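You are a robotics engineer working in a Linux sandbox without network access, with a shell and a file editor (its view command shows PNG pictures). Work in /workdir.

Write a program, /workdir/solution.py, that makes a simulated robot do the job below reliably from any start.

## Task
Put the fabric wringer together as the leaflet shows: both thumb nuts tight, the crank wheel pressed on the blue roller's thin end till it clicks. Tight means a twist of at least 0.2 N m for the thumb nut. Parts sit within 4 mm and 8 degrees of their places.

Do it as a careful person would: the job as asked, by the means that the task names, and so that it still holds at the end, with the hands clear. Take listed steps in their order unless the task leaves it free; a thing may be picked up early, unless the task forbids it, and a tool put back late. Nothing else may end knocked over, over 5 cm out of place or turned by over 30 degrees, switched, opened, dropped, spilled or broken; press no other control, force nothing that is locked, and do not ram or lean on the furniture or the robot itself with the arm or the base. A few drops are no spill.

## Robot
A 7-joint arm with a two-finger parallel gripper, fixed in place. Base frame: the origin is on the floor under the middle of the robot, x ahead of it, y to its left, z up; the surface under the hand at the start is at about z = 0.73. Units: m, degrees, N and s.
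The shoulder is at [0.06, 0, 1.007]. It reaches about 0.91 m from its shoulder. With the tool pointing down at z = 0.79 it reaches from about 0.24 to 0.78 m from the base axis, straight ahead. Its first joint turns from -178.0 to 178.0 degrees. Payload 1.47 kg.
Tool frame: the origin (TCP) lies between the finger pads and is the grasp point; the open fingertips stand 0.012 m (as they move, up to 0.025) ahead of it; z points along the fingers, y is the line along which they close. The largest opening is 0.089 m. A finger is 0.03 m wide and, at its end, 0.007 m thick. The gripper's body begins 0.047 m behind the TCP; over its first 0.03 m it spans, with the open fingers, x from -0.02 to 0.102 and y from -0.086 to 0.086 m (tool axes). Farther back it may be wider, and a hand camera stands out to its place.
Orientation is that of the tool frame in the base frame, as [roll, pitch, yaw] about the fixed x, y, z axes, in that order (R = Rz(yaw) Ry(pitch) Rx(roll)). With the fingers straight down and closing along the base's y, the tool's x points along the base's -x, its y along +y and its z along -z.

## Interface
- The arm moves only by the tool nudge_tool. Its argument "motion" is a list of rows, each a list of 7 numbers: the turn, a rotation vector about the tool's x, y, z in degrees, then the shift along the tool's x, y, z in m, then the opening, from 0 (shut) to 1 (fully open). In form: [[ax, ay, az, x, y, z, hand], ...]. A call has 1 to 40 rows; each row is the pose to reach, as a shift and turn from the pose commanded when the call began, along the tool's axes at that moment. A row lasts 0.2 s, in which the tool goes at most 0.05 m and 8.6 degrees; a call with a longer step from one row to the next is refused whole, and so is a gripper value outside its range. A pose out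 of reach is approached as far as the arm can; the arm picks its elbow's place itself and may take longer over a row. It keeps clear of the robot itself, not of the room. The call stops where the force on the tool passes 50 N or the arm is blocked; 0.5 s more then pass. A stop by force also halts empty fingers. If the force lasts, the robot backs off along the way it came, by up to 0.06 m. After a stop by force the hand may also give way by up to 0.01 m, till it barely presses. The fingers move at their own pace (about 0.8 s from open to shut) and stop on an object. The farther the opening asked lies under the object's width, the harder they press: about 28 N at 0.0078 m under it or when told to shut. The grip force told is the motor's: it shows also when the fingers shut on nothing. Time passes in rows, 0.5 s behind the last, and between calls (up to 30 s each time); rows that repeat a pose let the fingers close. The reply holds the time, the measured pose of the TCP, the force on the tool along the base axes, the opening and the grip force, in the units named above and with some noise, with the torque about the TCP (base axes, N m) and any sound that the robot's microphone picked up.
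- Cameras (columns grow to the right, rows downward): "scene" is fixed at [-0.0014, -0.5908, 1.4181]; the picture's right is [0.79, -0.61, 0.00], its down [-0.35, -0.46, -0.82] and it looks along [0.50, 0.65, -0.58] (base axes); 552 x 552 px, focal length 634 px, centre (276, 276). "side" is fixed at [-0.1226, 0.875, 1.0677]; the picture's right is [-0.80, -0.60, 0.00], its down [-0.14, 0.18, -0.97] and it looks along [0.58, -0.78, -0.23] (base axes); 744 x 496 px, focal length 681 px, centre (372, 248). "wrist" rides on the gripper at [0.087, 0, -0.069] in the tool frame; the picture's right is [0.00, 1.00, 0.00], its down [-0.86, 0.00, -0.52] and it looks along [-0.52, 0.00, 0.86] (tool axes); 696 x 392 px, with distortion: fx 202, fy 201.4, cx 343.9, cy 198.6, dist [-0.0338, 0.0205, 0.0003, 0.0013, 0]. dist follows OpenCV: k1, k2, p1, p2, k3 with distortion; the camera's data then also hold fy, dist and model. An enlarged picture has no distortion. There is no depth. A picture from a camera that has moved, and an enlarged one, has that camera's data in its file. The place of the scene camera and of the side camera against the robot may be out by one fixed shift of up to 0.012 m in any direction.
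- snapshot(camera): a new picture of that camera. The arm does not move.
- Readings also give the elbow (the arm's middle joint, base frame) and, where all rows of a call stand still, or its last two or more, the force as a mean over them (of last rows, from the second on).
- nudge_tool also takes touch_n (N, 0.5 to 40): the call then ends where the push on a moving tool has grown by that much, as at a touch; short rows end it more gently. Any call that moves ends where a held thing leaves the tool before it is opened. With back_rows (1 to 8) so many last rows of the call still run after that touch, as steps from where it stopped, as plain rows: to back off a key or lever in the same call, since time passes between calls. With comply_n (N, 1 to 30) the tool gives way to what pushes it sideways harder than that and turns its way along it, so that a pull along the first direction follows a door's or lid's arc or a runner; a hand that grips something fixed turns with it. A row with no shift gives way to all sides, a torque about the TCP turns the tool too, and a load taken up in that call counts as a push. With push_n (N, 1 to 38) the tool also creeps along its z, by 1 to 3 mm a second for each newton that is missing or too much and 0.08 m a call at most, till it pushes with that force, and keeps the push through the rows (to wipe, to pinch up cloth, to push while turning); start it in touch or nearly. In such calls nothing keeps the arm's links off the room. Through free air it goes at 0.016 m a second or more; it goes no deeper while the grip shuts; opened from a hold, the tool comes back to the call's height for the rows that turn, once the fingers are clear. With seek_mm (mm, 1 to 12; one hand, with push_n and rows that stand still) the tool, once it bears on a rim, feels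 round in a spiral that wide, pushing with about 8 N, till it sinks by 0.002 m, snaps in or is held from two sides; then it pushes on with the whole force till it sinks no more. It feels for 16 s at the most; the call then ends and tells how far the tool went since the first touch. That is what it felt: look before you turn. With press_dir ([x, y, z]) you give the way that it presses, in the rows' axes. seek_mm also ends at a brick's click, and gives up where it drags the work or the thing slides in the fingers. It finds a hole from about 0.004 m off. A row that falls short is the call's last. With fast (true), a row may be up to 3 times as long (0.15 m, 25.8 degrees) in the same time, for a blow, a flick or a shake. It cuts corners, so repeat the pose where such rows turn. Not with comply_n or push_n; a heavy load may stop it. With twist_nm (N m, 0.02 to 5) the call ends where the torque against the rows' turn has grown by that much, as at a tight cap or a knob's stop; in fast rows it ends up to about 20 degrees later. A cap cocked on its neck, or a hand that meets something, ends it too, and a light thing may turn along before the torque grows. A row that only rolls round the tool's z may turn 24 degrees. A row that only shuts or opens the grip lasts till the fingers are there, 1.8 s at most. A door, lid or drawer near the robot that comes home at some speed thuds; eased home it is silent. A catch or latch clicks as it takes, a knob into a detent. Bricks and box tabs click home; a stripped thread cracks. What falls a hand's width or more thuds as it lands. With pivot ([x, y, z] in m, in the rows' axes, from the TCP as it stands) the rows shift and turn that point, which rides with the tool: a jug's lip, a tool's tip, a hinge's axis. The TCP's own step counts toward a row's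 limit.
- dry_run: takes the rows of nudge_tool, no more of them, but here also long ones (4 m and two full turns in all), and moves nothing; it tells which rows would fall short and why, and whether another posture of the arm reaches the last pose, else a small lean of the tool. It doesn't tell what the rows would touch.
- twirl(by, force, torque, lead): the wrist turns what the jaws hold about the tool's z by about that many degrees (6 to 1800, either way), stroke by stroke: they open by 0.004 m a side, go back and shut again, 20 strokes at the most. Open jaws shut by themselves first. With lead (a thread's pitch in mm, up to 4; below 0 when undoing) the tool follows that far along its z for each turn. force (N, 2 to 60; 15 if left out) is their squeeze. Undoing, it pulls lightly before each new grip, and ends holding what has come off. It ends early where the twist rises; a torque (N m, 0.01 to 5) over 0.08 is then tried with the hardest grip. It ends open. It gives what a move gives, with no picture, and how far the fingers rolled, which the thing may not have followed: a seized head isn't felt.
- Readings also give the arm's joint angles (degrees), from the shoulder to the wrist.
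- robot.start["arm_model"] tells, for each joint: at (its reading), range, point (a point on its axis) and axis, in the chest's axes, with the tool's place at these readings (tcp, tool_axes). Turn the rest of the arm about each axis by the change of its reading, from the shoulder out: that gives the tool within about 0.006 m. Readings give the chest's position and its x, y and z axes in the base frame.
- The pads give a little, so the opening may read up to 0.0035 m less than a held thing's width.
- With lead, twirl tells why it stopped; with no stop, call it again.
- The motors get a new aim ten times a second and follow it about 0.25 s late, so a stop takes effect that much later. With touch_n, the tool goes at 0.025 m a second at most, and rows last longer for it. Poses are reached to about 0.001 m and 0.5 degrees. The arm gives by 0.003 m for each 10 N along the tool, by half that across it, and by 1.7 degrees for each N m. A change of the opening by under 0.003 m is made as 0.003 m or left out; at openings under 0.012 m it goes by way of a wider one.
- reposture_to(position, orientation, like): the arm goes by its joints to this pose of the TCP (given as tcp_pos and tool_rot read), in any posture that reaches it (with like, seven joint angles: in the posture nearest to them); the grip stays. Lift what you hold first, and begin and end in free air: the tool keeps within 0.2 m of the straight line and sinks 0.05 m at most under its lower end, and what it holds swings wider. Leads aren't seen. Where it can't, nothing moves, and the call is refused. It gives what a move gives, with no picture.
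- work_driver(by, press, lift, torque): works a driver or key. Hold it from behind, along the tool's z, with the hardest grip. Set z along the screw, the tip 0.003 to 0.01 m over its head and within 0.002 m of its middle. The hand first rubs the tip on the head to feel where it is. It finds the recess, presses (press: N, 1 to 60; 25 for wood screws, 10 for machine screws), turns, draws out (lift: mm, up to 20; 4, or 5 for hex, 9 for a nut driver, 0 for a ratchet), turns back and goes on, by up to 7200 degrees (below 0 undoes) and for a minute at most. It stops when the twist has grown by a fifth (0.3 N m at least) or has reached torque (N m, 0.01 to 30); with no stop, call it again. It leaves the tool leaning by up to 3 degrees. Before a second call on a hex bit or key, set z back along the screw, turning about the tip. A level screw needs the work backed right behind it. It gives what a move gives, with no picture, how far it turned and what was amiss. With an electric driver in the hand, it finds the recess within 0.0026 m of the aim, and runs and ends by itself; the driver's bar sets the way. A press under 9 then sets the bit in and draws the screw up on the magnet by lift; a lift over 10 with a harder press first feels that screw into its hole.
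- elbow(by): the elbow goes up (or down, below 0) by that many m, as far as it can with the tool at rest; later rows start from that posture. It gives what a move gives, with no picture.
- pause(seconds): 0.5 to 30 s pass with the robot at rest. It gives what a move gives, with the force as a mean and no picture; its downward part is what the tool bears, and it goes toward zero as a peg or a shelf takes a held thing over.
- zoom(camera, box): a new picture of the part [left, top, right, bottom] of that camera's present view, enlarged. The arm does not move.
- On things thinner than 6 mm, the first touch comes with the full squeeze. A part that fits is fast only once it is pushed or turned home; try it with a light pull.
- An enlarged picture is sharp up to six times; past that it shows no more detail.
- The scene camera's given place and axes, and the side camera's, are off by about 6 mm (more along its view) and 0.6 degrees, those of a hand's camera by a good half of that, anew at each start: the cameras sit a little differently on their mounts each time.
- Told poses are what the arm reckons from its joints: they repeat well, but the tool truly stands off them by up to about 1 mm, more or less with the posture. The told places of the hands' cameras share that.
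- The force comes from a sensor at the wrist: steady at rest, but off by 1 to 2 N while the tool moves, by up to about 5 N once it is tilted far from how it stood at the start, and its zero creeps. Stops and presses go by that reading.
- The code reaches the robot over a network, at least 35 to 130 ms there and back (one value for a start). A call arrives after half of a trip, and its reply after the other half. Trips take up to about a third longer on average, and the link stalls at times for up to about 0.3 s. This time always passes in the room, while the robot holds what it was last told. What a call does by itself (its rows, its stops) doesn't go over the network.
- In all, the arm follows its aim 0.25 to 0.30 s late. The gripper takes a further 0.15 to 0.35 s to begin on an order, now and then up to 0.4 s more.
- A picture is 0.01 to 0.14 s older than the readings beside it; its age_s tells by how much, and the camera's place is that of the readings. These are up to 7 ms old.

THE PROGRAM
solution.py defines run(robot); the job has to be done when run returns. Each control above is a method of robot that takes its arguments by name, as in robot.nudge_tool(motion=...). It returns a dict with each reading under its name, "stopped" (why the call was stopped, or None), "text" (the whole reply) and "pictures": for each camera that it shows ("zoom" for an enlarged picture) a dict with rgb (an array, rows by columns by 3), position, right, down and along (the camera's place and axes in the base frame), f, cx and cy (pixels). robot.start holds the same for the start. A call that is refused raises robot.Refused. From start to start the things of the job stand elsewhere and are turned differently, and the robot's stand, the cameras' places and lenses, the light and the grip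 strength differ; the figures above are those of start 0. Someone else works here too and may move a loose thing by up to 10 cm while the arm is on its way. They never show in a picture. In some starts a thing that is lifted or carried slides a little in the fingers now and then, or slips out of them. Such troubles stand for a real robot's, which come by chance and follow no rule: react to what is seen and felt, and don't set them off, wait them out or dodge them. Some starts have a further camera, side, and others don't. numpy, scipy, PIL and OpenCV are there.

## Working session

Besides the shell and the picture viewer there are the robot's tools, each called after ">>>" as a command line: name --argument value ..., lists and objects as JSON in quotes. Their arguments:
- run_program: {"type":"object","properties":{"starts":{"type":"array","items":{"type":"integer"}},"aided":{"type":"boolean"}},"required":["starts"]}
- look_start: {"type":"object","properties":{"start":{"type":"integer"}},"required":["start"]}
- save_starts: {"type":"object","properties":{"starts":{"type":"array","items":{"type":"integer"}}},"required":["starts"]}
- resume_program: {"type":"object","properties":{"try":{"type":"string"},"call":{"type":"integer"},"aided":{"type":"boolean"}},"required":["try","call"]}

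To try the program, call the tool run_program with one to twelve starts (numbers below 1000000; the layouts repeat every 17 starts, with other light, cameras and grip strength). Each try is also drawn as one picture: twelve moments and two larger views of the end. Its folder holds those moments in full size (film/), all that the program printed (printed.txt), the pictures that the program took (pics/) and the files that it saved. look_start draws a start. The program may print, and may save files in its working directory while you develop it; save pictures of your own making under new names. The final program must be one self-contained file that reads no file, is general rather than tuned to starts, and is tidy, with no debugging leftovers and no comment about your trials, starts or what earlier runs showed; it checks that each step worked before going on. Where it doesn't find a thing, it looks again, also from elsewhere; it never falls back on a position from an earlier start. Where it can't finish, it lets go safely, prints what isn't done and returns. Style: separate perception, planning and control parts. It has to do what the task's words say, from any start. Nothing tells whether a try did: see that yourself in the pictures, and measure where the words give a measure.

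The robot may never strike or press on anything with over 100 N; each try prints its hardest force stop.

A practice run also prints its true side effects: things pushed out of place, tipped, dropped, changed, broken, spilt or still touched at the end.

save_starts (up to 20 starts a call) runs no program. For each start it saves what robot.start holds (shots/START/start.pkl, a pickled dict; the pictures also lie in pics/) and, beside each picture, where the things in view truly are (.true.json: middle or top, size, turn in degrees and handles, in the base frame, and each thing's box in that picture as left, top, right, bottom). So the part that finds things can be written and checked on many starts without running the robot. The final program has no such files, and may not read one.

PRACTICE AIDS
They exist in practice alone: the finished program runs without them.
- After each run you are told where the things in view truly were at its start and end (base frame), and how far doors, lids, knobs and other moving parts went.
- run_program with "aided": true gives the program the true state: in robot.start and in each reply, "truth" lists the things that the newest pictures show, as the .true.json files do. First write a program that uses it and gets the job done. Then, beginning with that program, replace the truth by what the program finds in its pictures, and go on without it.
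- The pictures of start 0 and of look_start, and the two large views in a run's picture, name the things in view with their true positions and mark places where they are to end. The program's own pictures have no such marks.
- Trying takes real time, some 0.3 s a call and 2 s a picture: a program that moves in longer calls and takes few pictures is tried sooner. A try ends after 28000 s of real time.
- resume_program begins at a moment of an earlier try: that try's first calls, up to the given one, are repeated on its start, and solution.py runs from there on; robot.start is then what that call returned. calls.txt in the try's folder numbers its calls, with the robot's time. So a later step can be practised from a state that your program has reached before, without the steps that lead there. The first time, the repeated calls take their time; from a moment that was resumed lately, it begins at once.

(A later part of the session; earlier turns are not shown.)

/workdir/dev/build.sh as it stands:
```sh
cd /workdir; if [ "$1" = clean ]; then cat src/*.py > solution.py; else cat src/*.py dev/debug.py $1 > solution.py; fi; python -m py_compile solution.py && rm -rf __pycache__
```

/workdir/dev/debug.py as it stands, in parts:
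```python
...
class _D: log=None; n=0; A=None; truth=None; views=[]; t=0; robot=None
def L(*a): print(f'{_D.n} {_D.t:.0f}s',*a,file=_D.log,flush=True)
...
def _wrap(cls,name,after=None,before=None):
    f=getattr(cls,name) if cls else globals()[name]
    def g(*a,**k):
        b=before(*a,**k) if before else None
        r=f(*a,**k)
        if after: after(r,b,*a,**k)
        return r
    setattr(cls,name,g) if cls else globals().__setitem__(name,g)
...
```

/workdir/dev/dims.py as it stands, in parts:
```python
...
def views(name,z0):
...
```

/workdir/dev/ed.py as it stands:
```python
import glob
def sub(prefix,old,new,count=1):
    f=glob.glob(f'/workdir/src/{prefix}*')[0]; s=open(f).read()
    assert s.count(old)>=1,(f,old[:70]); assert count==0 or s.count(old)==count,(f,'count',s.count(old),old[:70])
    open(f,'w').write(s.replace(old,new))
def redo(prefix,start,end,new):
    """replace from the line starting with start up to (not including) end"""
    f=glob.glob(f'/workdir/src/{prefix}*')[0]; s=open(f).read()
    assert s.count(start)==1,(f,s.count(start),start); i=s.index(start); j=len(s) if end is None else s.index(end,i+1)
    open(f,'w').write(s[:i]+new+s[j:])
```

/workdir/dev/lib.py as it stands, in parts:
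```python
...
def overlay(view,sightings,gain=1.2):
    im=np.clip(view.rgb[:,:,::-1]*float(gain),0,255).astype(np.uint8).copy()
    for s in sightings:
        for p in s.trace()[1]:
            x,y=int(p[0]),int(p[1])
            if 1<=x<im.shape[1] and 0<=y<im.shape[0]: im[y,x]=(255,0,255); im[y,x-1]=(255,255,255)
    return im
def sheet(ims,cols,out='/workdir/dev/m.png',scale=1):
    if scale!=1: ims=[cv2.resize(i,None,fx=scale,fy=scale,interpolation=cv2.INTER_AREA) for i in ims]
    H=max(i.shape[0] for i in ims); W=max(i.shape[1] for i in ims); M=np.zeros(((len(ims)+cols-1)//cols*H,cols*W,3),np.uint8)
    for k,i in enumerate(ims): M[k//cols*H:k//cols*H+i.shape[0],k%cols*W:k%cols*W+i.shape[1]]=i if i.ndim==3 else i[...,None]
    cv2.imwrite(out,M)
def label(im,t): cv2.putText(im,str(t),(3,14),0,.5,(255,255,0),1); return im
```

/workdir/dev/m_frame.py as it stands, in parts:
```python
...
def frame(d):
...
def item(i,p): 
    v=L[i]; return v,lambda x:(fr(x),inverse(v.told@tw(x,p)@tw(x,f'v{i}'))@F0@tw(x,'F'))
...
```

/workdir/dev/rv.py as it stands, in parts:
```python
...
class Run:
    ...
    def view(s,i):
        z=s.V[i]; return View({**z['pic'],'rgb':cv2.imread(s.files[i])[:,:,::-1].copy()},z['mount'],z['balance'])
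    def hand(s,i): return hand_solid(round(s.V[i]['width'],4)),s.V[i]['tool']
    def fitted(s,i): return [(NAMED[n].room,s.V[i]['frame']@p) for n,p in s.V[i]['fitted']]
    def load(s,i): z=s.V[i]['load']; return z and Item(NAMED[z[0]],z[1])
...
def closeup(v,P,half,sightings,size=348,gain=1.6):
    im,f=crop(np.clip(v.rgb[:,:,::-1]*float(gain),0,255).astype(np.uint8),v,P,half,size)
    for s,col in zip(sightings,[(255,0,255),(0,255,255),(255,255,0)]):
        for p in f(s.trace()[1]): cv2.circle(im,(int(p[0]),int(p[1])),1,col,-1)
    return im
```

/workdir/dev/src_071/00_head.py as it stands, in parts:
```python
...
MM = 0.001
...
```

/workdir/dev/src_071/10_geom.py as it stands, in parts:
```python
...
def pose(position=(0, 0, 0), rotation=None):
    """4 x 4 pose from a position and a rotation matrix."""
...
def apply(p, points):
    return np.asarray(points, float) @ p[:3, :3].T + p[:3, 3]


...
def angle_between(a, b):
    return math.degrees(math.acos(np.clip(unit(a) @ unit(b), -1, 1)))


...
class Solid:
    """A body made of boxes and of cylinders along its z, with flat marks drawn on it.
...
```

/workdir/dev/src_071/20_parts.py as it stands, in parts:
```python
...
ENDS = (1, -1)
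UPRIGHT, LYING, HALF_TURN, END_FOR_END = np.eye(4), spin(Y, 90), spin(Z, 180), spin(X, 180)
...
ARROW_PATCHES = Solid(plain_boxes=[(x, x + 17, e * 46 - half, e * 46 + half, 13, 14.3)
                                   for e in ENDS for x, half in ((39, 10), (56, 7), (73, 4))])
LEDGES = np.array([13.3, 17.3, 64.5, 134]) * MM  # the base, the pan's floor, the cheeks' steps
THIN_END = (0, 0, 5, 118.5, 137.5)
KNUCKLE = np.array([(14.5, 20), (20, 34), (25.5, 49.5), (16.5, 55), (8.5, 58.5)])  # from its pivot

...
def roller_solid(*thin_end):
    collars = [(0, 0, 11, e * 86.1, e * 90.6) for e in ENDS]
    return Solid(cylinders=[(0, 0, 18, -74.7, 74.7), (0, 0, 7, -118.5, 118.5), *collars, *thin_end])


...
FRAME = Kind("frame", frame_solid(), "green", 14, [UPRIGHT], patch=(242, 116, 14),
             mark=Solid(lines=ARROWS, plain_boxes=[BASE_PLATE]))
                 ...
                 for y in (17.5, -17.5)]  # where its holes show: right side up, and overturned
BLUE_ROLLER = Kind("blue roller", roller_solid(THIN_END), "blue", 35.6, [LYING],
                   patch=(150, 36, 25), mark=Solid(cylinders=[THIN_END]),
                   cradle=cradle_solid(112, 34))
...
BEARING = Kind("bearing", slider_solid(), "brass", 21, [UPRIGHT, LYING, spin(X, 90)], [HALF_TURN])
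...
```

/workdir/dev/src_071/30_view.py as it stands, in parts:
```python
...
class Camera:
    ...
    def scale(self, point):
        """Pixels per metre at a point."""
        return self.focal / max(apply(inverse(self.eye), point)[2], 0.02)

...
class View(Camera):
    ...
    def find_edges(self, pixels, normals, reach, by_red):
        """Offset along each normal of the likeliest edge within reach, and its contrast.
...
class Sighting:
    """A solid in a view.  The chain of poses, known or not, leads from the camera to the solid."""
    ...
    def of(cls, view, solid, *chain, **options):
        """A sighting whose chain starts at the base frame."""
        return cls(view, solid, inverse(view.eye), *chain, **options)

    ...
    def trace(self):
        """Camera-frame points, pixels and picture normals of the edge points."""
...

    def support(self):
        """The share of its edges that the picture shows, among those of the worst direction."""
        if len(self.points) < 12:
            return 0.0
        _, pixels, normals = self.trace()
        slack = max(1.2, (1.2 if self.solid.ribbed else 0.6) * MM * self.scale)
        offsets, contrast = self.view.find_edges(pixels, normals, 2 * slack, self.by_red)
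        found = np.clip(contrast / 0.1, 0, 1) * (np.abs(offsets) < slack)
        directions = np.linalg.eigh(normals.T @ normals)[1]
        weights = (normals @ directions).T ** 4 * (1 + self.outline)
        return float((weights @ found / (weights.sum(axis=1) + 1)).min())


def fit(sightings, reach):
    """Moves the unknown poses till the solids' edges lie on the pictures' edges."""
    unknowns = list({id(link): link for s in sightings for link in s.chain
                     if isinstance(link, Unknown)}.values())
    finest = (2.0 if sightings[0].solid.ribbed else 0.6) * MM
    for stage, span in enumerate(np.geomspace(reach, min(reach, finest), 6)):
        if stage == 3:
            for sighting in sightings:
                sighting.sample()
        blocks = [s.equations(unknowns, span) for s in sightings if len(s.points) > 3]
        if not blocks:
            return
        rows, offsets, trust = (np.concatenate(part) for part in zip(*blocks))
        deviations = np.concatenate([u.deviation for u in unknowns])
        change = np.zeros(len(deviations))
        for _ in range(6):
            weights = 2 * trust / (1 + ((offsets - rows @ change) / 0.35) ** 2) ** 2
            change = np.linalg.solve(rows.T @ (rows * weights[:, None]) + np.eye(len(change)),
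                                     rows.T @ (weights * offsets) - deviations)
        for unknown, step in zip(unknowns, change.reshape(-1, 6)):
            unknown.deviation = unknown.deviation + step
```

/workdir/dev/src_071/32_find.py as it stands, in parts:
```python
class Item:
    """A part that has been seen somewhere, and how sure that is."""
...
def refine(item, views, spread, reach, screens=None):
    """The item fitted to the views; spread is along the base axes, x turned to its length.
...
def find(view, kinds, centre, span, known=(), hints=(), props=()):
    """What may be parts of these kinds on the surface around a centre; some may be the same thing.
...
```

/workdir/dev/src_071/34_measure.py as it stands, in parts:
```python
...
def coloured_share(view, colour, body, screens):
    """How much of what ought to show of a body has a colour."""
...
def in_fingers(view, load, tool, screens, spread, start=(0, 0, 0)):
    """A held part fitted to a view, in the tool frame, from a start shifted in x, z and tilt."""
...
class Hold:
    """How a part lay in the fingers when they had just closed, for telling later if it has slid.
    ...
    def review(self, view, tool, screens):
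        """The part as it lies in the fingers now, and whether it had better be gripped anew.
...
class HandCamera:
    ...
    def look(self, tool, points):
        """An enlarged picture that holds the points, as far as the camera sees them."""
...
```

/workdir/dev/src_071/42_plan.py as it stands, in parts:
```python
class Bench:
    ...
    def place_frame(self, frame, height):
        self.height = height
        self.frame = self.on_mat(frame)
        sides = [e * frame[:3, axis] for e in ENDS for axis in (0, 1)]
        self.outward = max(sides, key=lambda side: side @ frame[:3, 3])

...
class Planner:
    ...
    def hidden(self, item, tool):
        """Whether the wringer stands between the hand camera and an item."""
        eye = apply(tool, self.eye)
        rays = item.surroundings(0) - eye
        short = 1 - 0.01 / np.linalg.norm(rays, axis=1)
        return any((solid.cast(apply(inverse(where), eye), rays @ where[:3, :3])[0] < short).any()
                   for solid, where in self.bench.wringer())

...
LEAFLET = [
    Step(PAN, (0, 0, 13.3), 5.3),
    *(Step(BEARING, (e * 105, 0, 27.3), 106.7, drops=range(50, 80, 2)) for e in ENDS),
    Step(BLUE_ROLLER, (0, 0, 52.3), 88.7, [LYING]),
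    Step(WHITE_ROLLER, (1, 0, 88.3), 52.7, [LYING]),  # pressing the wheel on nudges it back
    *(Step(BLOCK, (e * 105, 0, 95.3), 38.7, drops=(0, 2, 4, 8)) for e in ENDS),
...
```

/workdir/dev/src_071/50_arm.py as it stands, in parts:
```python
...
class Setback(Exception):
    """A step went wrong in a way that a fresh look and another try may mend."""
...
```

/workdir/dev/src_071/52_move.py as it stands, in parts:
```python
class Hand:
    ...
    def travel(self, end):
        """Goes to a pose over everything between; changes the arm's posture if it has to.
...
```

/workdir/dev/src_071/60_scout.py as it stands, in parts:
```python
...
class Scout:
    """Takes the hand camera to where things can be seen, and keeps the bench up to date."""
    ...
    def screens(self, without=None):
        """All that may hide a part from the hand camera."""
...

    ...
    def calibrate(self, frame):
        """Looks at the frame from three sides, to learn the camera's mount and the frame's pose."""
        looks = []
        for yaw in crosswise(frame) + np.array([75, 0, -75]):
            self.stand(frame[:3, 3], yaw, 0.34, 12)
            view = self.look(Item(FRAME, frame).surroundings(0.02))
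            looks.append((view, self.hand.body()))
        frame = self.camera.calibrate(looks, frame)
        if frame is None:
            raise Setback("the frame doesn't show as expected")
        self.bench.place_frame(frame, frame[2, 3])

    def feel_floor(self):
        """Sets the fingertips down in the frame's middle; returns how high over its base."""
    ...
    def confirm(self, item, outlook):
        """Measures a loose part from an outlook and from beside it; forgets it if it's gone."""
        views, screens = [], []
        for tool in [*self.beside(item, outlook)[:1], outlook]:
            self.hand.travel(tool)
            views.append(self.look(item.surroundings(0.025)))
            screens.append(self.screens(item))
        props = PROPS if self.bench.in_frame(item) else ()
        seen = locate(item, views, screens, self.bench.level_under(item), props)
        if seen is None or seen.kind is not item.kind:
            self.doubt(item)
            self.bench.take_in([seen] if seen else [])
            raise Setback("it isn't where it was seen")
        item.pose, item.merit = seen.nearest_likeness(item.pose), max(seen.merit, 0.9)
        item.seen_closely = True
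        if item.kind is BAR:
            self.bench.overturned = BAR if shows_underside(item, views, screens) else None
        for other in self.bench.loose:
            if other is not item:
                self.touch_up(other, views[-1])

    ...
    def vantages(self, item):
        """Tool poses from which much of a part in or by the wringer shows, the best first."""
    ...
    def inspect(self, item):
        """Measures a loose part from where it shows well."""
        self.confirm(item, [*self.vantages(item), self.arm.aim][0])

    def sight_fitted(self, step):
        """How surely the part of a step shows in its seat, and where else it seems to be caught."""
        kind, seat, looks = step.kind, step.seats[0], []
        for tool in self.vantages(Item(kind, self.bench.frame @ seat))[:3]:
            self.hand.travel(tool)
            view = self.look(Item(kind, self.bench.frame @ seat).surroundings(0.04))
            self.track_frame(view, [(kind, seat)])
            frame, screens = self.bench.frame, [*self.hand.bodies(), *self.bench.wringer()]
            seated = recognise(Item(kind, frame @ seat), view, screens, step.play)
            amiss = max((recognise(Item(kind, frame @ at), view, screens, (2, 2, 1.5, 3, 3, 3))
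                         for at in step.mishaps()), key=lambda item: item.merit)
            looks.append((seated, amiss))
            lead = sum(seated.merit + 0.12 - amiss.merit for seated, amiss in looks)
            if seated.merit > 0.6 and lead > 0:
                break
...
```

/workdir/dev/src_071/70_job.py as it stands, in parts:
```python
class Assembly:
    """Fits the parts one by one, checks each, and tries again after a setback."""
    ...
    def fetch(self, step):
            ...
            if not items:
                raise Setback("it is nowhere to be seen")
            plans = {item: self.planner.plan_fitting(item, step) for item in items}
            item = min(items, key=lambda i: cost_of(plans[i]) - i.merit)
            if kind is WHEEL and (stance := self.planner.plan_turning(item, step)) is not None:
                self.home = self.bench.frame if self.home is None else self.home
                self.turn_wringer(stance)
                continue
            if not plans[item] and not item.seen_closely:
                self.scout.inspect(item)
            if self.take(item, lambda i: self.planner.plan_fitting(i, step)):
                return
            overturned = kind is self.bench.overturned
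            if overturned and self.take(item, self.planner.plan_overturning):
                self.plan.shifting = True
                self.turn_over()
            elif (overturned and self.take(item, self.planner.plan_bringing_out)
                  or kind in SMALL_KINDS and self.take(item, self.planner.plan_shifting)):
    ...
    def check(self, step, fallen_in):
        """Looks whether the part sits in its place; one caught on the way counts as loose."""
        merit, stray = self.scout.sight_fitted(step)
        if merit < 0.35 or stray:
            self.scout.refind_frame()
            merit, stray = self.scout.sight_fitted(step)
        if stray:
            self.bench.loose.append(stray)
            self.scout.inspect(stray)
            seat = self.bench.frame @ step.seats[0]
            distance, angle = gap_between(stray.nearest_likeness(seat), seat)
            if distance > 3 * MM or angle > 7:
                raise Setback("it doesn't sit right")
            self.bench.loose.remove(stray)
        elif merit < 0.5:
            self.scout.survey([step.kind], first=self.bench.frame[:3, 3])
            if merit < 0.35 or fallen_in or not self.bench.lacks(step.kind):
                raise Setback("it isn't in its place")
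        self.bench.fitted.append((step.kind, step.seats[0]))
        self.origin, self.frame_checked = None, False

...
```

```bash
cd /workdir/dev && cat > t_end2.py <<'E'
exec(open('/workdir/dev/rv.py').read())
ims=[]
for d in sorted(glob.glob('/workdir/runs/072*/views.pkl')):
    name=d.split('/')[-2]; R=Run(name)
    ids=[i for i,z in enumerate(R.V) if z.get('by')=='ends']
    for i,j in zip(ids[::2],ids[1::2]):
        z=R.V[i]; infr=len(z['fitted'])==3
        p=z['frame']@LEAFLET[3].seats[0] if infr else next(q for n,q,m in z['loose'] if n=='blue roller')
        t=next(t for t in z['truth'] if t['name']=='blue drive roller')
        right=(np.array(t['centre'])-p[:3,3])@p[:3,2]
        vs=[R.view(i),R.view(j)]; scr=[R.hand(i),(FRAME.solid,z['frame']),*R.fitted(i)[:2]]
        out=[]
        for v,q in zip(vs,(p,p@END_FOR_END)):
            it=refine(Item(BLUE_ROLLER,q),[v],(1,1,1,.3,.3,.3),2*MM,[scr])
            m=Sighting.of(v,BLUE_ROLLER.mark,it.pose,screens=scr)
            out+=[m.support(),m.share]
            if name[-3:] in('178','155'): ims.append(label(overlay(v,[m]),f'{name} {i} {m.support():.2f}'))
        print(name,i,infr,round(right*1e3),np.array(out),round(vs[0].scale(p[:3,3])/1e3,1))
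sheet(ims,4,scale=.5)
E
OMP_NUM_THREADS=1 python t_end2.py; grep -n "SLID\|SETBACK" -B3 ../runs/072_start165/log.txt | cut -c1-170 | head -30
```

```text
072_start151 28 False 10 [0.27 1.   0.14 1.  ] 5.8
072_start151 30 False 10 [0.29 1.   0.15 1.  ] 6.5
072_start151 32 False 10 [0.31 1.   0.15 1.  ] 5.5
072_start151 40 True 10 [0.31 1.   0.17 1.  ] 6.5
072_start151 42 True 10 [0.25 0.44 0.13 0.51] 5.8
072_start151 44 True 10 [0.24 0.55 0.15 0.5 ] 5.5
072_start152 22 False 11 [0.27 1.   0.25 1.  ] 5.5
072_start152 24 False 11 [0.37 1.   0.26 1.  ] 5.8
072_start152 26 False 11 [0.5  1.   0.21 1.  ] 5.5
072_start152 34 True 10 [0.49 0.7  0.25 0.65] 5.5
072_start152 36 True 10 [0.41 0.83 0.22 0.82] 6.6
072_start152 38 True 10 [0.52 0.57 0.32 0.63] 5.8
072_start155 28 False 10 [0.32 1.   0.2  1.  ] 4.4
072_start155 30 False 10 [0.38 1.   0.24 1.  ] 5.4
072_start155 32 False 10 [0.39 1.   0.24 1.  ] 3.9
072_start155 40 True 10 [0.35 0.57 0.23 0.51] 5.5
072_start155 42 True 10 [0.41 1.   0.25 1.  ] 6.4
072_start155 44 True 10 [0.28 0.11 0.   0.  ] 5.4
072_start157 22 False 10 [0.24 1.   0.16 1.  ] 5.4
072_start157 24 False 10 [0.3  1.   0.17 1.  ] 5.7
072_start157 26 False 10 [0.36 1.   0.12 1.  ] 5.4
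072_start157 34 True 10 [0.33 1.   0.16 1.  ] 6.5
072_start157 36 True 10 [0.14 0.49 0.14 0.57] 5.8
072_start157 38 True 10 [0.23 0.59 0.15 0.55] 5.5
072_start160 27 False 9 [0.21 1.   0.13 1.  ] 5.5
072_start160 29 False 9 [0.27 1.   0.2  1.  ] 5.8
072_start160 31 False 9 [0.43 1.   0.13 1.  ] 5.5
072_start160 39 True 10 [0.37 1.   0.21 1.  ] 6.6
072_start160 41 True 10 [0.3  0.51 0.16 0.58] 5.8
072_start160 43 True 10 [0. 0. 0. 0.] 5.5
072_start163 22 False 10 [0.33 1.   0.26 1.  ] 5.4
072_start163 24 False 10 [0.4  1.   0.28 1.  ] 5.7
072_start163 26 False 10 [0.56 1.   0.21 1.  ] 5.4
072_start163 34 True 11 [0.37 1.   0.25 1.  ] 6.4
072_start163 36 True 11 [0.52 0.46 0.2  0.54] 5.7
072_start163 38 True 11 [0. 0. 0. 0.] 5.4
072_start178 22 False 10 [0.29 1.   0.21 1.  ] 5.5
072_start178 24 False 10 [0.31 1.   0.25 1.  ] 5.9
072_start178 26 False 10 [0.44 1.   0.18 1.  ] 5.5
072_start178 34 True 10 [0.52 1.   0.29 1.  ] 6.7
072_start178 36 True 10 [0.45 0.47 0.33 0.54] 5.9
072_start178 38 True 10 [0.44 0.55 0.32 0.53] 5.6
11-34 68s  pick bearing cost 1.6 tilt 15 15 drop 50 open 37 [ 48.  16.  11. 117.   2.  62.  10.]
12-38 74s   feel False from [-0.4  0.2 -0.1] at [-145.4  170.    30.4] off [0.1 0.3 0.2] F [-0.3 -0.1 -0.2] T [-3. -5.  2.] w 0.0364
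13-40 75s   load pic10 0.73 [ 0.6 -0.6 -0.1][ 0.  -0.2  0. ] true[-0.5  1.   0.8] tilt0 hold 0.68
14:46 84s   load pic11 0.95 [-2.5  0.5  0.6][-0.   3.1  0. ] true[ 1.8 -0.3 -0.2] tilt0 SLID
--
16-49 89s   load pic12 0.59 [-0.1  0.1 -0. ][-0.  -0.   0.1] true[0.3 0.5 0.3] tilt3 
17-51 92s   feel False from [0.2 0.3 0.4] at [-145.7  169.5   42.3] off [ 0.2  0.3 -0.1] F [ 0.2 -0.3  0.1] T [5. 2. 0.] w 0.0213
18-52 94s   feel True from [ 0.2  0.3 -0.1] at [-145.6  169.6   30.5] off [0.2 0.4 6.1] F [-0.1 -0.2  1.4] T [-3. -2.  1.] w 0.0213
19:55 98s SETBACK it has slid in the fingers ['_f', '_skip', 'fit', 'put_in', 'line_up', 'aim_at', 'sight', 'watch_load']
--
23-61 106s  pick bearing cost 1.6 tilt 15 15 drop 50 open 37 [ 47.  16.  12. 118.  -0.  62.  12.]
24-65 112s   feel False from [-0.5  0.3 -0.1] at [-145.1  170.4   29.9] off [ 0.1  0.4 -0.3] F [-0.2 -0.  -0.1] T [-1. -8.  2.] w 0.0372
25-67 113s   load pic15 0.79 [-0.1 -0.4  0. ][-0.1 -0.2 -0.1] true[-0.1  1.   0.8] tilt0 hold 0.75
26:73 122s   load pic16 0.95 [-2.5  0.4  1.2][-0.   2.7 -0. ] true[3.2 0.5 0.1] tilt0 SLID
--
28-76 128s   load pic17 0.58 [-0.   0.2  0.1][-0.  -0.   0.1] true[0.  0.5 0.7] tilt3 
29-78 130s   feel False from [-0.4  0.2 -0.2] at [-144.8  170.3   41.9] off [0.2 0.5 0. ] F [0.1 0.1 0.1] T [-2.  0.  0.] w 0.0213
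30-79 133s   feel True from [0.2 0.5 0. ] at [-145.   170.2   29.9] off [0.  0.4 6. ] F [-0.4 -0.5  1.1] T [ 1. -4.  1.] w 0.0213
31:82 136s SETBACK it has slid in the fingers ['_f', '_skip', 'fit', 'put_in', 'line_up', 'aim_at', 'sight', 'watch_load']
--
35-88 145s  pick bearing cost 1.6 tilt 15 15 drop 50 open 37 [ 46.  16.  14. 117.  -1.  62.  13.]
36-92 151s   feel False from [-0.3  0.5 -0.1] at [-145.1  171.3   30.3] off [0.2 0.6 0.1] F [-0.   0.2 -0.2] T [0. 3. 0.] w 0.0372
37-94 152s   load pic20 0.75 [ 0.6 -0.4  0.1][ 0.1 -0.2  0.1] true[-0.   0.4  0.5] tilt0 hold 0.70
38:100 162s   load pic21 0.96 [-2.5  0.1  0.9][ 0.   0.3 -0. ] true[ 2.6  0.4 -0.6] tilt0 SLID
--
40-103 167s   load pic22 0.59 [-0.   0.1  0.1][0. 0. 0.] true[-0.5  0.5  0.1] tilt0 
41-105 170s   feel False from [-0.2  0.5 -0.4] at [-145.7  170.4   43. ] off [0.1 0.1 0.1] F [-0.2  0.2  0.5] T [-1. -4. -1.] w 0.0213
42-106 172s   feel True from [0.1 0.1 0.1] at [-146.1  170.6   30.3] off [-0.2  0.2  5.4] F [ 0.  -0.1  0.5] T [-1.  2.  1.] w 0.0213
43:109 176s SETBACK it has slid in the fingers ['_f', '_skip', 'fit', 'put_in', 'line_up', 'aim_at', 'sight', 'watch_load']
```

View /workdir/dev/m.png

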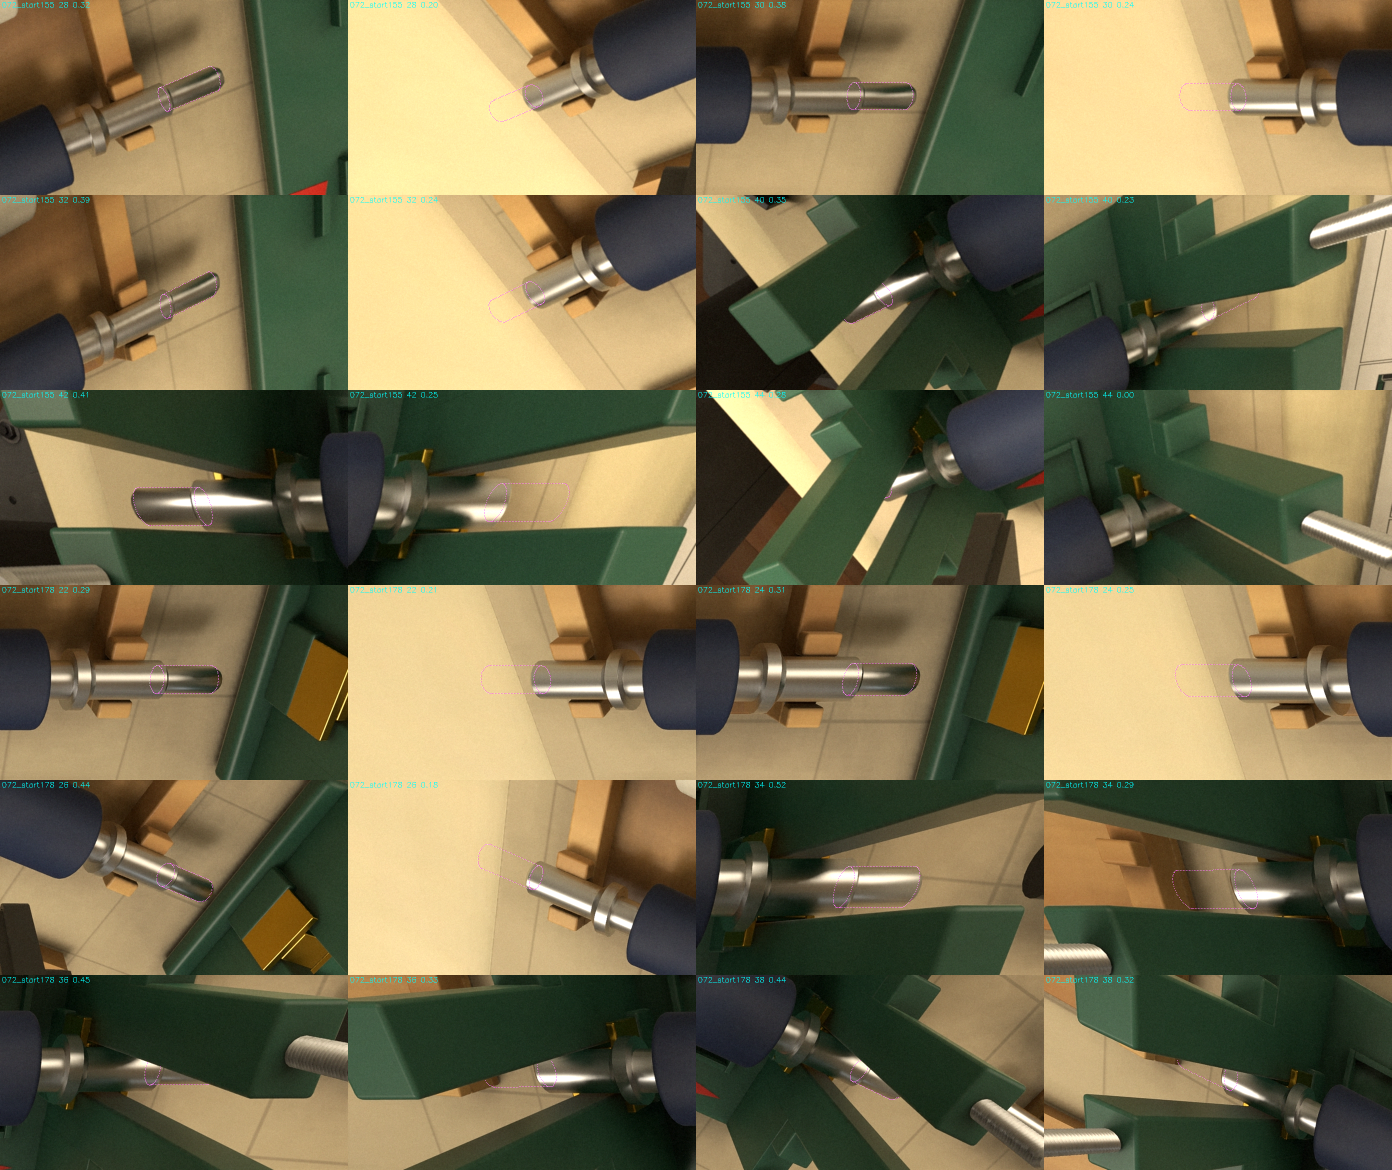

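```bash
cd /workdir && sed -n '/^class Solid/,$p' src/10_geom.py
```

```text
class Solid:
    """A body made of boxes and of cylinders along its z, with flat marks drawn on it.

    All in millimetres: a box is (x0, x1, y0, y1, z0, z1), a cylinder (x, y, radius, z0, z1),
    a line two points, a ring (x, y, radius, z).  Plain boxes and cylinders take up room but
    have no edges worth looking for.  Of a ribbed body only the outline and the marks count.
    """

    def __init__(self, boxes=(), cylinders=(), lines=(), rings=(), plain_boxes=(),
                 plain_cylinders=(), ribbed=False):
        self.ribbed = ribbed
        corners = np.array([*boxes, *plain_boxes], float).reshape(-1, 3, 2) * MM
        self.low, self.high = corners.min(axis=2), corners.max(axis=2)
        self.cylinders = np.array([*cylinders, *plain_cylinders], float).reshape(-1, 5) * MM
        self.cylinders[:, 3:].sort(axis=1)
        self.edged_boxes, self.edged_cylinders = len(boxes), len(cylinders)
        self.lines = np.array(lines, float).reshape(-1, 2, 3) * MM
        self.rings = np.array(rings, float).reshape(-1, 4) * MM
        c = self.cylinders
        lows = np.vstack([self.low, np.c_[c[:, :2] - c[:, 2:3], c[:, 3]]])
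        highs = np.vstack([self.high, np.c_[c[:, :2] + c[:, 2:3], c[:, 4]]])
        self.bounds = np.array([lows.min(axis=0), highs.max(axis=0)])
        self.middle = self.bounds.mean(axis=0)
        self.radius = np.linalg.norm(self.bounds[1] - self.middle)
        self.corners = np.array(list(itertools.product(*self.bounds.T)))
        circle = np.array([turn(Z, a)[0] for a in range(0, 360, 20)])
        self.hulls = [np.array(list(itertools.product(*box))) for box in corners]
        self.hulls += [np.vstack([circle * r + (x, y, z) for z in ends]) for x, y, r, *ends in c]

    def cast(self, eye, rays):
        """Depth along each ray to the first face that it hits, and a code for that face."""
        depth = np.full(len(rays), np.inf)
        face = np.full(len(rays), -1)
        rays = np.where(np.abs(rays) < 1e-12, 1e-12, rays)
        for low, high in zip(self.low, self.high):
            a, b = (low - eye) / rays, (high - eye) / rays
            near = np.minimum(a, b)
            enter = near.max(axis=1)
            hit = (enter < np.maximum(a, b).min(axis=1)) & (enter > 0) & (enter < depth)
            depth[hit], face[hit] = enter[hit], near[hit].argmax(axis=1)
        flat = (rays[:, :2] ** 2).sum(axis=1)
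        for x, y, radius, z0, z1 in self.cylinders:
            offset = eye[:2] - (x, y)
            half = rays[:, :2] @ offset / flat
            square = half ** 2 - (offset @ offset - radius ** 2) / flat
            root = np.sqrt(np.maximum(square, 0))
            a, b = (z0 - eye[2]) / rays[:, 2], (z1 - eye[2]) / rays[:, 2]
            side, cap = -half - root, np.minimum(a, b)
            enter = np.maximum(side, cap)
            hit = ((square > 0) & (enter < np.minimum(root - half, np.maximum(a, b)))
                   & (enter > 0) & (enter < depth))
            depth[hit], face[hit] = enter[hit], np.where(side > cap, 3, 2)[hit]
        return depth, face

    def distance(self, points):
        """Signed distance of each point from the body."""
        best = np.full(len(points), np.inf)
        for low, high in zip(self.low, self.high):
            out = np.maximum(low - points, points - high)
            best = np.minimum(best, np.linalg.norm(np.maximum(out, 0), axis=1)
                              + np.minimum(out.max(axis=1), 0))
        for x, y, radius, z0, z1 in self.cylinders:
            a = np.hypot(points[:, 0] - x, points[:, 1] - y) - radius
            b = np.maximum(z0 - points[:, 2], points[:, 2] - z1)
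            best = np.minimum(best, np.hypot(np.maximum(a, 0), np.maximum(b, 0))
                              + np.minimum(np.maximum(a, b), 0))
        return best

    def edges(self, eye, step):
        """Points and tangents of the edges seen from the eye, and which are on the outline."""
        segments, circles = [(a, b, True) for a, b in self.lines], [(*r, True) for r in self.rings]
        for low, high in zip(self.low[:self.edged_boxes], self.high):
            for axis, (a, b) in itertools.product(range(3), itertools.product((0, 1), repeat=2)):
                start = np.where(np.roll([0, a, b], axis), high, low)
                segments.append((start, np.where(np.arange(3) == axis, high, start), False))
        for x, y, radius, z0, z1 in self.cylinders[:self.edged_cylinders]:
            circles += [(x, y, radius, z0, False), (x, y, radius, z1, False)]
            away = math.hypot(eye[0] - x, eye[1] - y)
            for sign in (-1, 1) if away > radius else ():
                a = math.atan2(eye[1] - y, eye[0] - x) + sign * math.acos(radius / away)
                at = (x + radius * math.cos(a), y + radius * math.sin(a))
                segments.append((np.array([*at, z0]), np.array([*at, z1]), False))
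        points, tangents, marks = [], [], []
        for a, b, mark in segments:
            count = max(1, round(np.linalg.norm(b - a) / step))
            points.append(a + np.outer((np.arange(count) + 0.5) / count, b - a))
            tangents.append(np.tile(unit(b - a), (count, 1)))
            marks.append(np.full(count, mark))
        for x, y, radius, z, mark in circles:
            count = max(12, round(2 * math.pi * radius / step))
            a = np.arange(count) * 2 * math.pi / count
            points.append(np.c_[x + radius * np.cos(a), y + radius * np.sin(a), np.full(count, z)])
            tangents.append(np.c_[-np.sin(a), np.cos(a), np.zeros(count)])
            marks.append(np.full(count, mark))
        points, tangents, marks = np.vstack(points), np.vstack(tangents), np.concatenate(marks)

        # An edge shows where the rays just to either side of it end on different faces.
        rays = points - eye
        length = np.linalg.norm(rays, axis=1)
        side = np.cross(rays, tangents)
        side *= 0.004 * MM / (np.linalg.norm(side, axis=1, keepdims=True) + 1e-12)
        (left, left_face), (right, right_face) = (
            self.cast(eye, (rays + s) / length[:, None]) for s in (side, -side))
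        outline = np.isinf(left) | np.isinf(right)
        stepped = np.abs(np.minimum(left, 9) - np.minimum(right, 9)) > MM
        differ = outline if self.ribbed else stepped | (left_face != right_face)
        seen = (np.minimum(left, right) > length - 0.8 * MM) & (marks | differ)
        return points[seen], tangents[seen], outline[seen]

    def skin(self, step):
        """Points spread over the surface."""
        def steps(a, b):
            return np.linspace(a, b, max(2, math.ceil((b - a) / step) + 1))

        points = []
        for low, high in zip(self.low, self.high):
            grid = np.stack(np.meshgrid(*map(steps, low, high)), axis=-1).reshape(-1, 3)
            points.append(grid[(np.isclose(grid, low) | np.isclose(grid, high)).any(axis=1)])
        for x, y, radius, z0, z1 in self.cylinders:
            loops = [(radius, z) for z in steps(z0, z1)]
            loops += [(r, z) for r in steps(0, radius)[:-1] for z in (z0, z1)]
            for r, z in loops:
                a = steps(0, 2 * math.pi * r)[1:] / max(r, 1e-9)
                points.append(np.c_[x + r * np.cos(a), y + r * np.sin(a), np.full(len(a), z)])
        points = np.vstack(points)
        return points[self.distance(points) > -0.2 * MM]
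```

```bash
cd /workdir/dev && cat > t_end2.py <<'E'
exec(open('/workdir/dev/rv.py').read())
def shown(v,pose_,scr,slack=0.8):
    s=Sighting.of(v,BLUE_ROLLER.solid,pose_,screens=scr)
    _,pixels,normals=s.trace(); keep=s.outline&(s.points[:,2]>0.121)
    sl=max(1.2,slack*MM*s.scale)
    if keep.sum()<2: return 0,0
    off,con=v.find_edges(pixels[keep],normals[keep],2*sl,s.by_red[keep])
    return (np.clip(con/0.1,0,1)*(np.abs(off)<sl)).mean(),keep.sum()
def shown2(v,pose_,scr,slack=0.8,c=0.1):
    s=Sighting.of(v,Solid(cylinders=[(0,0,5,119,137.5)]),pose_,screens=scr)
    _,pixels,normals=s.trace(); keep=s.outline&(s.points[:,2]>0.122)
    sl=max(1.2,slack*MM*s.scale)
    if keep.sum()<2: return 0,0
    off,con=v.find_edges(pixels[keep],normals[keep],2*sl,s.by_red[keep])
    return (np.clip(con/c,0,1)**2*(np.abs(off)<sl)).mean(),keep.sum()
for d in sorted(glob.glob('/workdir/runs/072*/views.pkl')):
    name=d.split('/')[-2]; R=Run(name)
    ids=[i for i,z in enumerate(R.V) if z.get('by')=='ends']
    for i,j in zip(ids[::2],ids[1::2]):
        z=R.V[i]; infr=len(z['fitted'])==3
        p=z['frame']@LEAFLET[3].seats[0] if infr else next(q for n,q,m in z['loose'] if n=='blue roller')
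        vs=[R.view(i),R.view(j)]; scr=[R.hand(i),(FRAME.solid,z['frame']),*R.fitted(i)[:2]]
        out=[];o2=[];o3=[]
        for v,q in zip(vs,(p,p@END_FOR_END)):
            it=refine(Item(BLUE_ROLLER,q),[v],(1,1,1,.3,.3,.3),2*MM,[scr])
            out+=[shown2(v,it.pose,scr)[0]]; o2+=[shown2(v,q,scr,1.2)[0]]; o3+=[shown2(v,q,scr,1.2)[1]]
        print(name,i,int(infr),np.array(out),np.array(o2),o3)
E
OMP_NUM_THREADS=1 python t_end2.py
```

```text
072_start151 28 0 [0.89 0.01] [1.   0.02] [np.int64(91), np.int64(88)]
072_start151 30 0 [0.89 0.02] [1.   0.02] [np.int64(102), np.int64(100)]
072_start151 32 0 [0.93 0.02] [1.   0.02] [np.int64(75), np.int64(69)]
072_start151 40 1 [0.76 0.09] [0.9  0.12] [np.int64(102), np.int64(100)]
072_start151 42 1 [0.97 0.06] [0.96 0.06] [np.int64(26), np.int64(38)]
072_start151 44 1 [1.   0.08] [1.   0.08] [np.int64(33), np.int64(28)]
072_start152 22 0 [0.89 0.04] [0.92 0.06] [np.int64(85), np.int64(84)]
072_start152 24 0 [0.91 0.04] [0.93 0.05] [np.int64(91), np.int64(91)]
072_start152 26 0 [1.   0.04] [1.   0.05] [np.int64(76), np.int64(79)]
072_start152 34 1 [1.  0.1] [0.99 0.13] [np.int64(38), np.int64(34)]
072_start152 36 1 [0.69 0.2 ] [0.68 0.38] [np.int64(81), np.int64(95)]
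072_start152 38 1 [1.   0.14] [0.98 0.17] [np.int64(40), np.int64(43)]
072_start155 28 0 [0.89 0.06] [0.92 0.06] [np.int64(79), np.int64(73)]
072_start155 30 0 [0.95 0.03] [0.94 0.05] [np.int64(85), np.int64(84)]
072_start155 32 0 [0.91 0.04] [0.93 0.05] [np.int64(70), np.int64(76)]
072_start155 40 1 [1.  0.4] [1.   0.39] [np.int64(34), np.int64(29)]
072_start155 42 1 [0.92 0.05] [0.86 0.06] [np.int64(100), np.int64(100)]
072_start155 44 1 [0 0] [0 0] [0, 0]
072_start157 22 0 [0.88 0.02] [0.94 0.04] [np.int64(84), np.int64(85)]
072_start157 24 0 [0.9  0.01] [1.   0.04] [np.int64(90), np.int64(88)]
072_start157 26 0 [1.   0.01] [1.   0.01] [np.int64(76), np.int64(78)]
072_start157 34 1 [0.8  0.18] [0.83 0.15] [np.int64(102), np.int64(100)]
072_start157 36 1 [1.   0.03] [0.94 0.01] [np.int64(33), np.int64(39)]
072_start157 38 1 [1.   0.04] [1.   0.04] [np.int64(35), np.int64(30)]
072_start160 27 0 [0.88 0.02] [0.95 0.02] [np.int64(85), np.int64(85)]
072_start160 29 0 [0.89 0.02] [1.   0.04] [np.int64(91), np.int64(91)]
072_start160 31 0 [1.   0.01] [1.   0.02] [np.int64(75), np.int64(78)]
072_start160 39 1 [0.68 0.41] [0.69 0.34] [np.int64(103), np.int64(99)]
072_start160 41 1 [1.   0.08] [1.  0.1] [np.int64(36), np.int64(41)]
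072_start160 43 1 [0 0] [0 0] [0, 0]
072_start163 22 0 [0.89 0.04] [0.92 0.07] [np.int64(85), np.int64(85)]
072_start163 24 0 [0.9  0.05] [1.   0.07] [np.int64(88), np.int64(88)]
072_start163 26 0 [1.   0.04] [0.99 0.05] [np.int64(75), np.int64(78)]
072_start163 34 1 [0.66 0.04] [0.55 0.07] [np.int64(100), np.int64(102)]
072_start163 36 1 [0.97 0.06] [1.   0.06] [np.int64(34), np.int64(37)]
072_start163 38 1 [0 0] [0 0] [0, 0]
072_start178 22 0 [0.86 0.03] [0.91 0.04] [np.int64(85), np.int64(85)]
072_start178 24 0 [0.89 0.04] [0.93 0.04] [np.int64(94), np.int64(91)]
072_start178 26 0 [0.98 0.03] [0.96 0.04] [np.int64(76), np.int64(79)]
072_start178 34 1 [0.71 0.24] [0.87 0.42] [np.int64(103), np.int64(99)]
072_start178 36 1 [0.94 0.21] [0.92 0.38] [np.int64(36), np.int64(41)]
072_start178 38 1 [1.   0.16] [1.   0.18] [np.int64(36), np.int64(30)]
```

```bash
cd /workdir/dev && cat > e_80.py <<'E'
from ed import *
redo('30_','    def support(self):','\n\ndef fit(','''    def found(self, slack):
        """How clearly the picture shows an edge near each edge point, and the points' normals."""
        _, pixels, normals = self.trace()
        slack = max(1.2, slack * self.scale)
        offsets, contrast = self.view.find_edges(pixels, normals, 2 * slack, self.by_red)
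        return np.clip(contrast / 0.1, 0, 1) * (np.abs(offsets) < slack), normals

    def support(self):
        """The share of its edges that the picture shows, among those of the worst direction."""
        if len(self.points) < 12:
            return 0.0
        found, normals = self.found((1.2 if self.solid.ribbed else 0.6) * MM)
        directions = np.linalg.eigh(normals.T @ normals)[1]
        weights = (normals @ directions).T ** 4 * (1 + self.outline)
        return float((weights @ found / (weights.sum(axis=1) + 1)).min())

    def presence(self):
        """The share of its outline that the picture shows plainly; a half if it is hidden."""
        if self.outline.sum() < 12:
            return 0.5
        return float((self.found(1.2 * MM)[0][self.outline] ** 2).mean())
''')
sub('20_','mark=Solid(cylinders=[THIN_END]),','mark=Solid(cylinders=[(0, 0, 5, 122, 137.5)]),')
sub('20_','THIN_END = (0, 0, 5, 118.5, 137.5)\n','')
sub('20_','roller_solid(THIN_END)','roller_solid((0, 0, 5, 118.5, 137.5))')
E
python e_80.py && cat > t_end3.py <<'E'
exec(open('/workdir/dev/rv.py').read())
for d in sorted(glob.glob('/workdir/runs/072*/views.pkl')):
    name=d.split('/')[-2]; R=Run(name); row=[]
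    ids=[i for i,z in enumerate(R.V) if z.get('by')=='ends']
    for i,j in zip(ids[::2],ids[1::2]):
        z=R.V[i]; infr=len(z['fitted'])==3
        p=z['frame']@LEAFLET[3].seats[0] if infr else next(q for n,q,m in z['loose'] if n=='blue roller')
        vs=[R.view(i),R.view(j)]; scr=[R.hand(i),(FRAME.solid,z['frame']),*R.fitted(i)[:2]]
        row.append('%.2f/%.2f'%tuple(Sighting.of(v,BLUE_ROLLER.mark,q,screens=scr).presence() for v,q in zip(vs,(p,p@END_FOR_END))))
    # frame's direction: red on the arrows, both ways round, in the three calibration views
    cal=[i for i,z in enumerate(R.V) if z.get('by')=='calibrate']; F=R.V[cal[-1]+1]['frame']
    red=['%.2f/%.2f'%tuple(coloured_share(R.view(i),'red',(ARROW_PATCHES,F@t),[R.hand(i),(FRAME.solid,F)]) for t in (UPRIGHT,HALF_TURN)) for i in cal]
    i=next(i for i,z in enumerate(R.V) if z.get('by') in('look_around',) and i==cal[0]-1)
    fs=sorted(find(R.view(i),[FRAME],F[:3,3]*(1,1,0)+.73*Z,.5,[R.hand(i)]),key=lambda i:-i.merit)[:3]
    print(name,*row,'| red',*red,'|',[(round(float(f.merit),2),round(angle_between(f.pose[:3,0],F[:3,0]))) for f in fs])
E
OMP_NUM_THREADS=1 python t_end3.py
```

```text
072_start151 0.84/0.09 0.87/0.06 0.84/0.10 0.78/0.16 0.84/0.21 0.75/0.21 | red 0.70/0.00 0.64/0.00 0.65/0.00 | [(0.83, 0), (0.61, 180), (0.16, 94)]
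072_start152 0.75/0.15 0.79/0.13 0.84/0.14 0.83/0.21 0.65/0.34 0.75/0.27 | red 0.61/0.00 0.57/0.00 0.67/0.00 | [(0.82, 0), (0.62, 180), (0.18, 87)]
072_start155 0.94/0.14 0.79/0.12 0.84/0.11 0.77/0.36 0.78/0.10 0.50/0.50 | red 0.56/0.00 0.57/0.00 0.52/0.00 | [(0.69, 0), (0.52, 180)]
072_start157 0.78/0.11 0.90/0.10 0.82/0.12 0.68/0.14 0.71/0.07 0.72/0.10 | red 0.67/0.00 0.58/0.00 0.68/0.00 | [(0.77, 0), (0.55, 180), (0.18, 103)]
072_start160 0.78/0.10 0.86/0.11 0.82/0.08 0.62/0.28 0.77/0.18 0.50/0.50 | red 0.76/0.00 0.66/0.00 0.69/0.00 | [(0.8, 0), (0.59, 180), (0.15, 85)]
072_start163 0.81/0.14 0.86/0.14 0.89/0.16 0.51/0.12 0.81/0.13 0.50/0.50 | red 0.61/0.00 0.66/0.00 0.61/0.00 | [(0.75, 0), (0.59, 180)]
072_start165 | red 0.69/0.00 0.67/0.00 0.71/0.00 | [(0.79, 0), (0.58, 180)]
072_start178 0.76/0.13 0.79/0.11 0.84/0.11 0.76/0.36 0.85/0.36 0.84/0.26 | red 0.69/0.00 0.69/0.00 0.66/0.00 | [(0.81, 0), (0.61, 180), (0.18, 90)]
```

```bash
cd /workdir/dev && cat > e_81.py <<'E'
from ed import *
sub('60_','''        self.bench.place_frame(frame, frame[2, 3])

''','''        frame = max(frame, frame @ HALF_TURN, key=lambda at: sum(
            coloured_share(view, "red", (ARROW_PATCHES, at), [hand]) for view, hand in looks))
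        self.bench.place_frame(frame, frame[2, 3])

''')
sub('60_','''        item.pose, item.merit = seen.nearest_likeness''','''        if item.kind.mark and seen.pose[:3, 2] @ item.pose[:3, 2] < 0:
            seen.pose = seen.pose @ END_FOR_END  # these views can't tell its ends apart
        item.pose, item.merit = seen.nearest_likeness''')
sub('60_','''        self.confirm(item, [*self.vantages(item), self.arm.aim][0])
''','''        self.confirm(item, [*self.vantages(item), self.arm.aim][0])
        if item.kind.mark and self.lies_reversed(item):
            item.pose = item.pose @ END_FOR_END

    def lies_reversed(self, item):
        """Whether close looks at both ends of a roller show its mark at the other one."""
        mark, lead = item.kind.mark, 0
        for tool in self.vantages(item)[:3]:
            self.hand.travel(tool)
            for sign, where in zip(ENDS, (item.pose, item.pose @ END_FOR_END)):
                view = self.look(apply(where, 4 * mark.corners - 3 * mark.middle))
                lead += sign * Sighting.of(view, mark, where, screens=self.screens(item)).presence()
            if abs(lead) > 0.35:
                break
        return lead < -0.2
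''')
sub('70_','''            if not plans[item] and not item.seen_closely:
''','''            if kind.mark or not (plans[item] or item.seen_closely):
''')
sub('70_','''        self.bench.fitted.append((step.kind, step.seats[0]))
''','''        part = Item(step.kind, self.bench.frame @ step.seats[0])
        if step.kind.mark and self.scout.lies_reversed(part):
            self.bench.loose.append(Item(step.kind, part.pose @ END_FOR_END))
            raise Setback("it lies the wrong way round")
        self.bench.fitted.append((step.kind, step.seats[0]))
''')
E
python e_81.py && cat >> debug.py <<'E'
_wrap(Sighting,'presence',lambda r,b,s:L('  presence',round(r,2)))
_wrap(Scout,'lies_reversed',lambda r,b,s,i:L(' reversed',r))
E
cat > t_slid.py <<'E'
exec(open('/workdir/dev/rv.py').read())
R=Run('072_start165'); ims=[]
for a,b in ((10,11),(15,16),(20,21)):
    va,vb=R.view(a),R.view(b); load=R.load(a); za,zb=R.V[a],R.V[b]
    sa=[R.hand(a),(FRAME.solid,za['frame'])]; sb=[R.hand(b),(FRAME.solid,zb['frame'])]
    H=Hold(load,va,za['tool'],sa); free,slid=H.review(vb,zb['tool'],sb)
    st=[in_fingers(vb,l,zb['tool'],sb,H.STEADY) for l in H.looks]
    print([round(l.merit,2) for l in H.looks],[round(l.merit,2) for l in st],round(free.merit,2),slid,[(l.middle-H.load.middle)*1e3 for l in (*H.looks,free)])
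    for v,z,s,it in ((va,za,sa,H.load),(va,za,sa,free),(vb,zb,sb,st[0]),(vb,zb,sb,free)):
        ims.append(closeup(v,apply(z['tool'],H.load.middle),.022,[Sighting.of(v,BEARING.solid,z['tool']@it.pose,screens=s)],gain=1.2))
sheet(ims[:8],4)
E
OMP_NUM_THREADS=1 python t_slid.py
```

```text
[0.73, 0.68] [0.02, 0.05] 0.95 True [array([0., 0., 0.]), array([-1.97,  0.2 ,  1.72]), array([-2.16,  0.48,  0.61])]
[0.79, 0.75] [0.58, 0.58] 0.95 True [array([0., 0., 0.]), array([-0.77,  0.04,  0.6 ]), array([-2.14,  0.35,  1.17])]
[0.75, 0.7] [0.16, 0.15] 0.96 True [array([0., 0., 0.]), array([-1.29,  0.06,  1.03]), array([-2.44,  0.13,  0.94])]
```

View /workdir/dev/m.png

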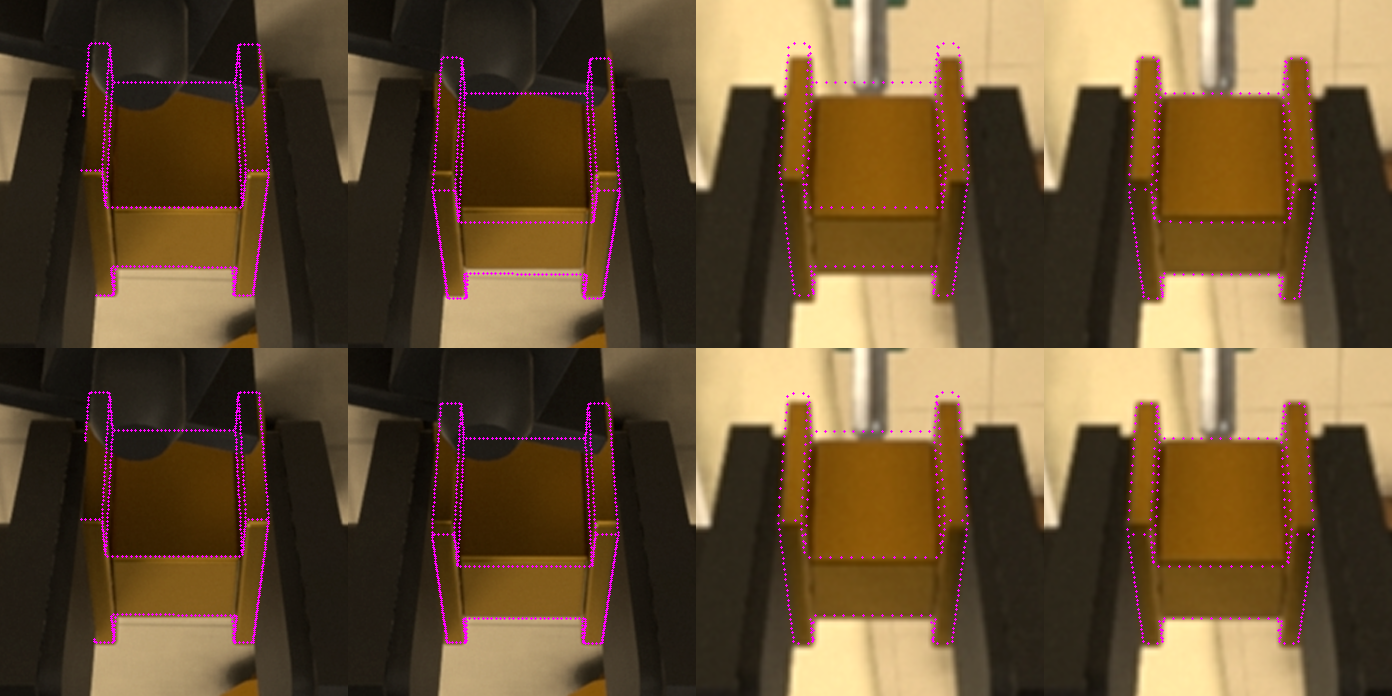

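```bash
cd /workdir && cat > dev/x_11.py <<'E'
_fit2=Assembly.fit
def _f(s,st):
    if LEAFLET.index(st) in(1,2,3): _fit2(s,st)
Assembly.fit=_f
_lr=Scout.lies_reversed; _D.forced=False
def _l(s,i):
    r=_lr(s,i)
    if not _D.forced: _D.forced=True; return not r
    return r
Scout.lies_reversed=_l
E
bash dev/build.sh dev/x_11.py
```

```text
(no output)
```

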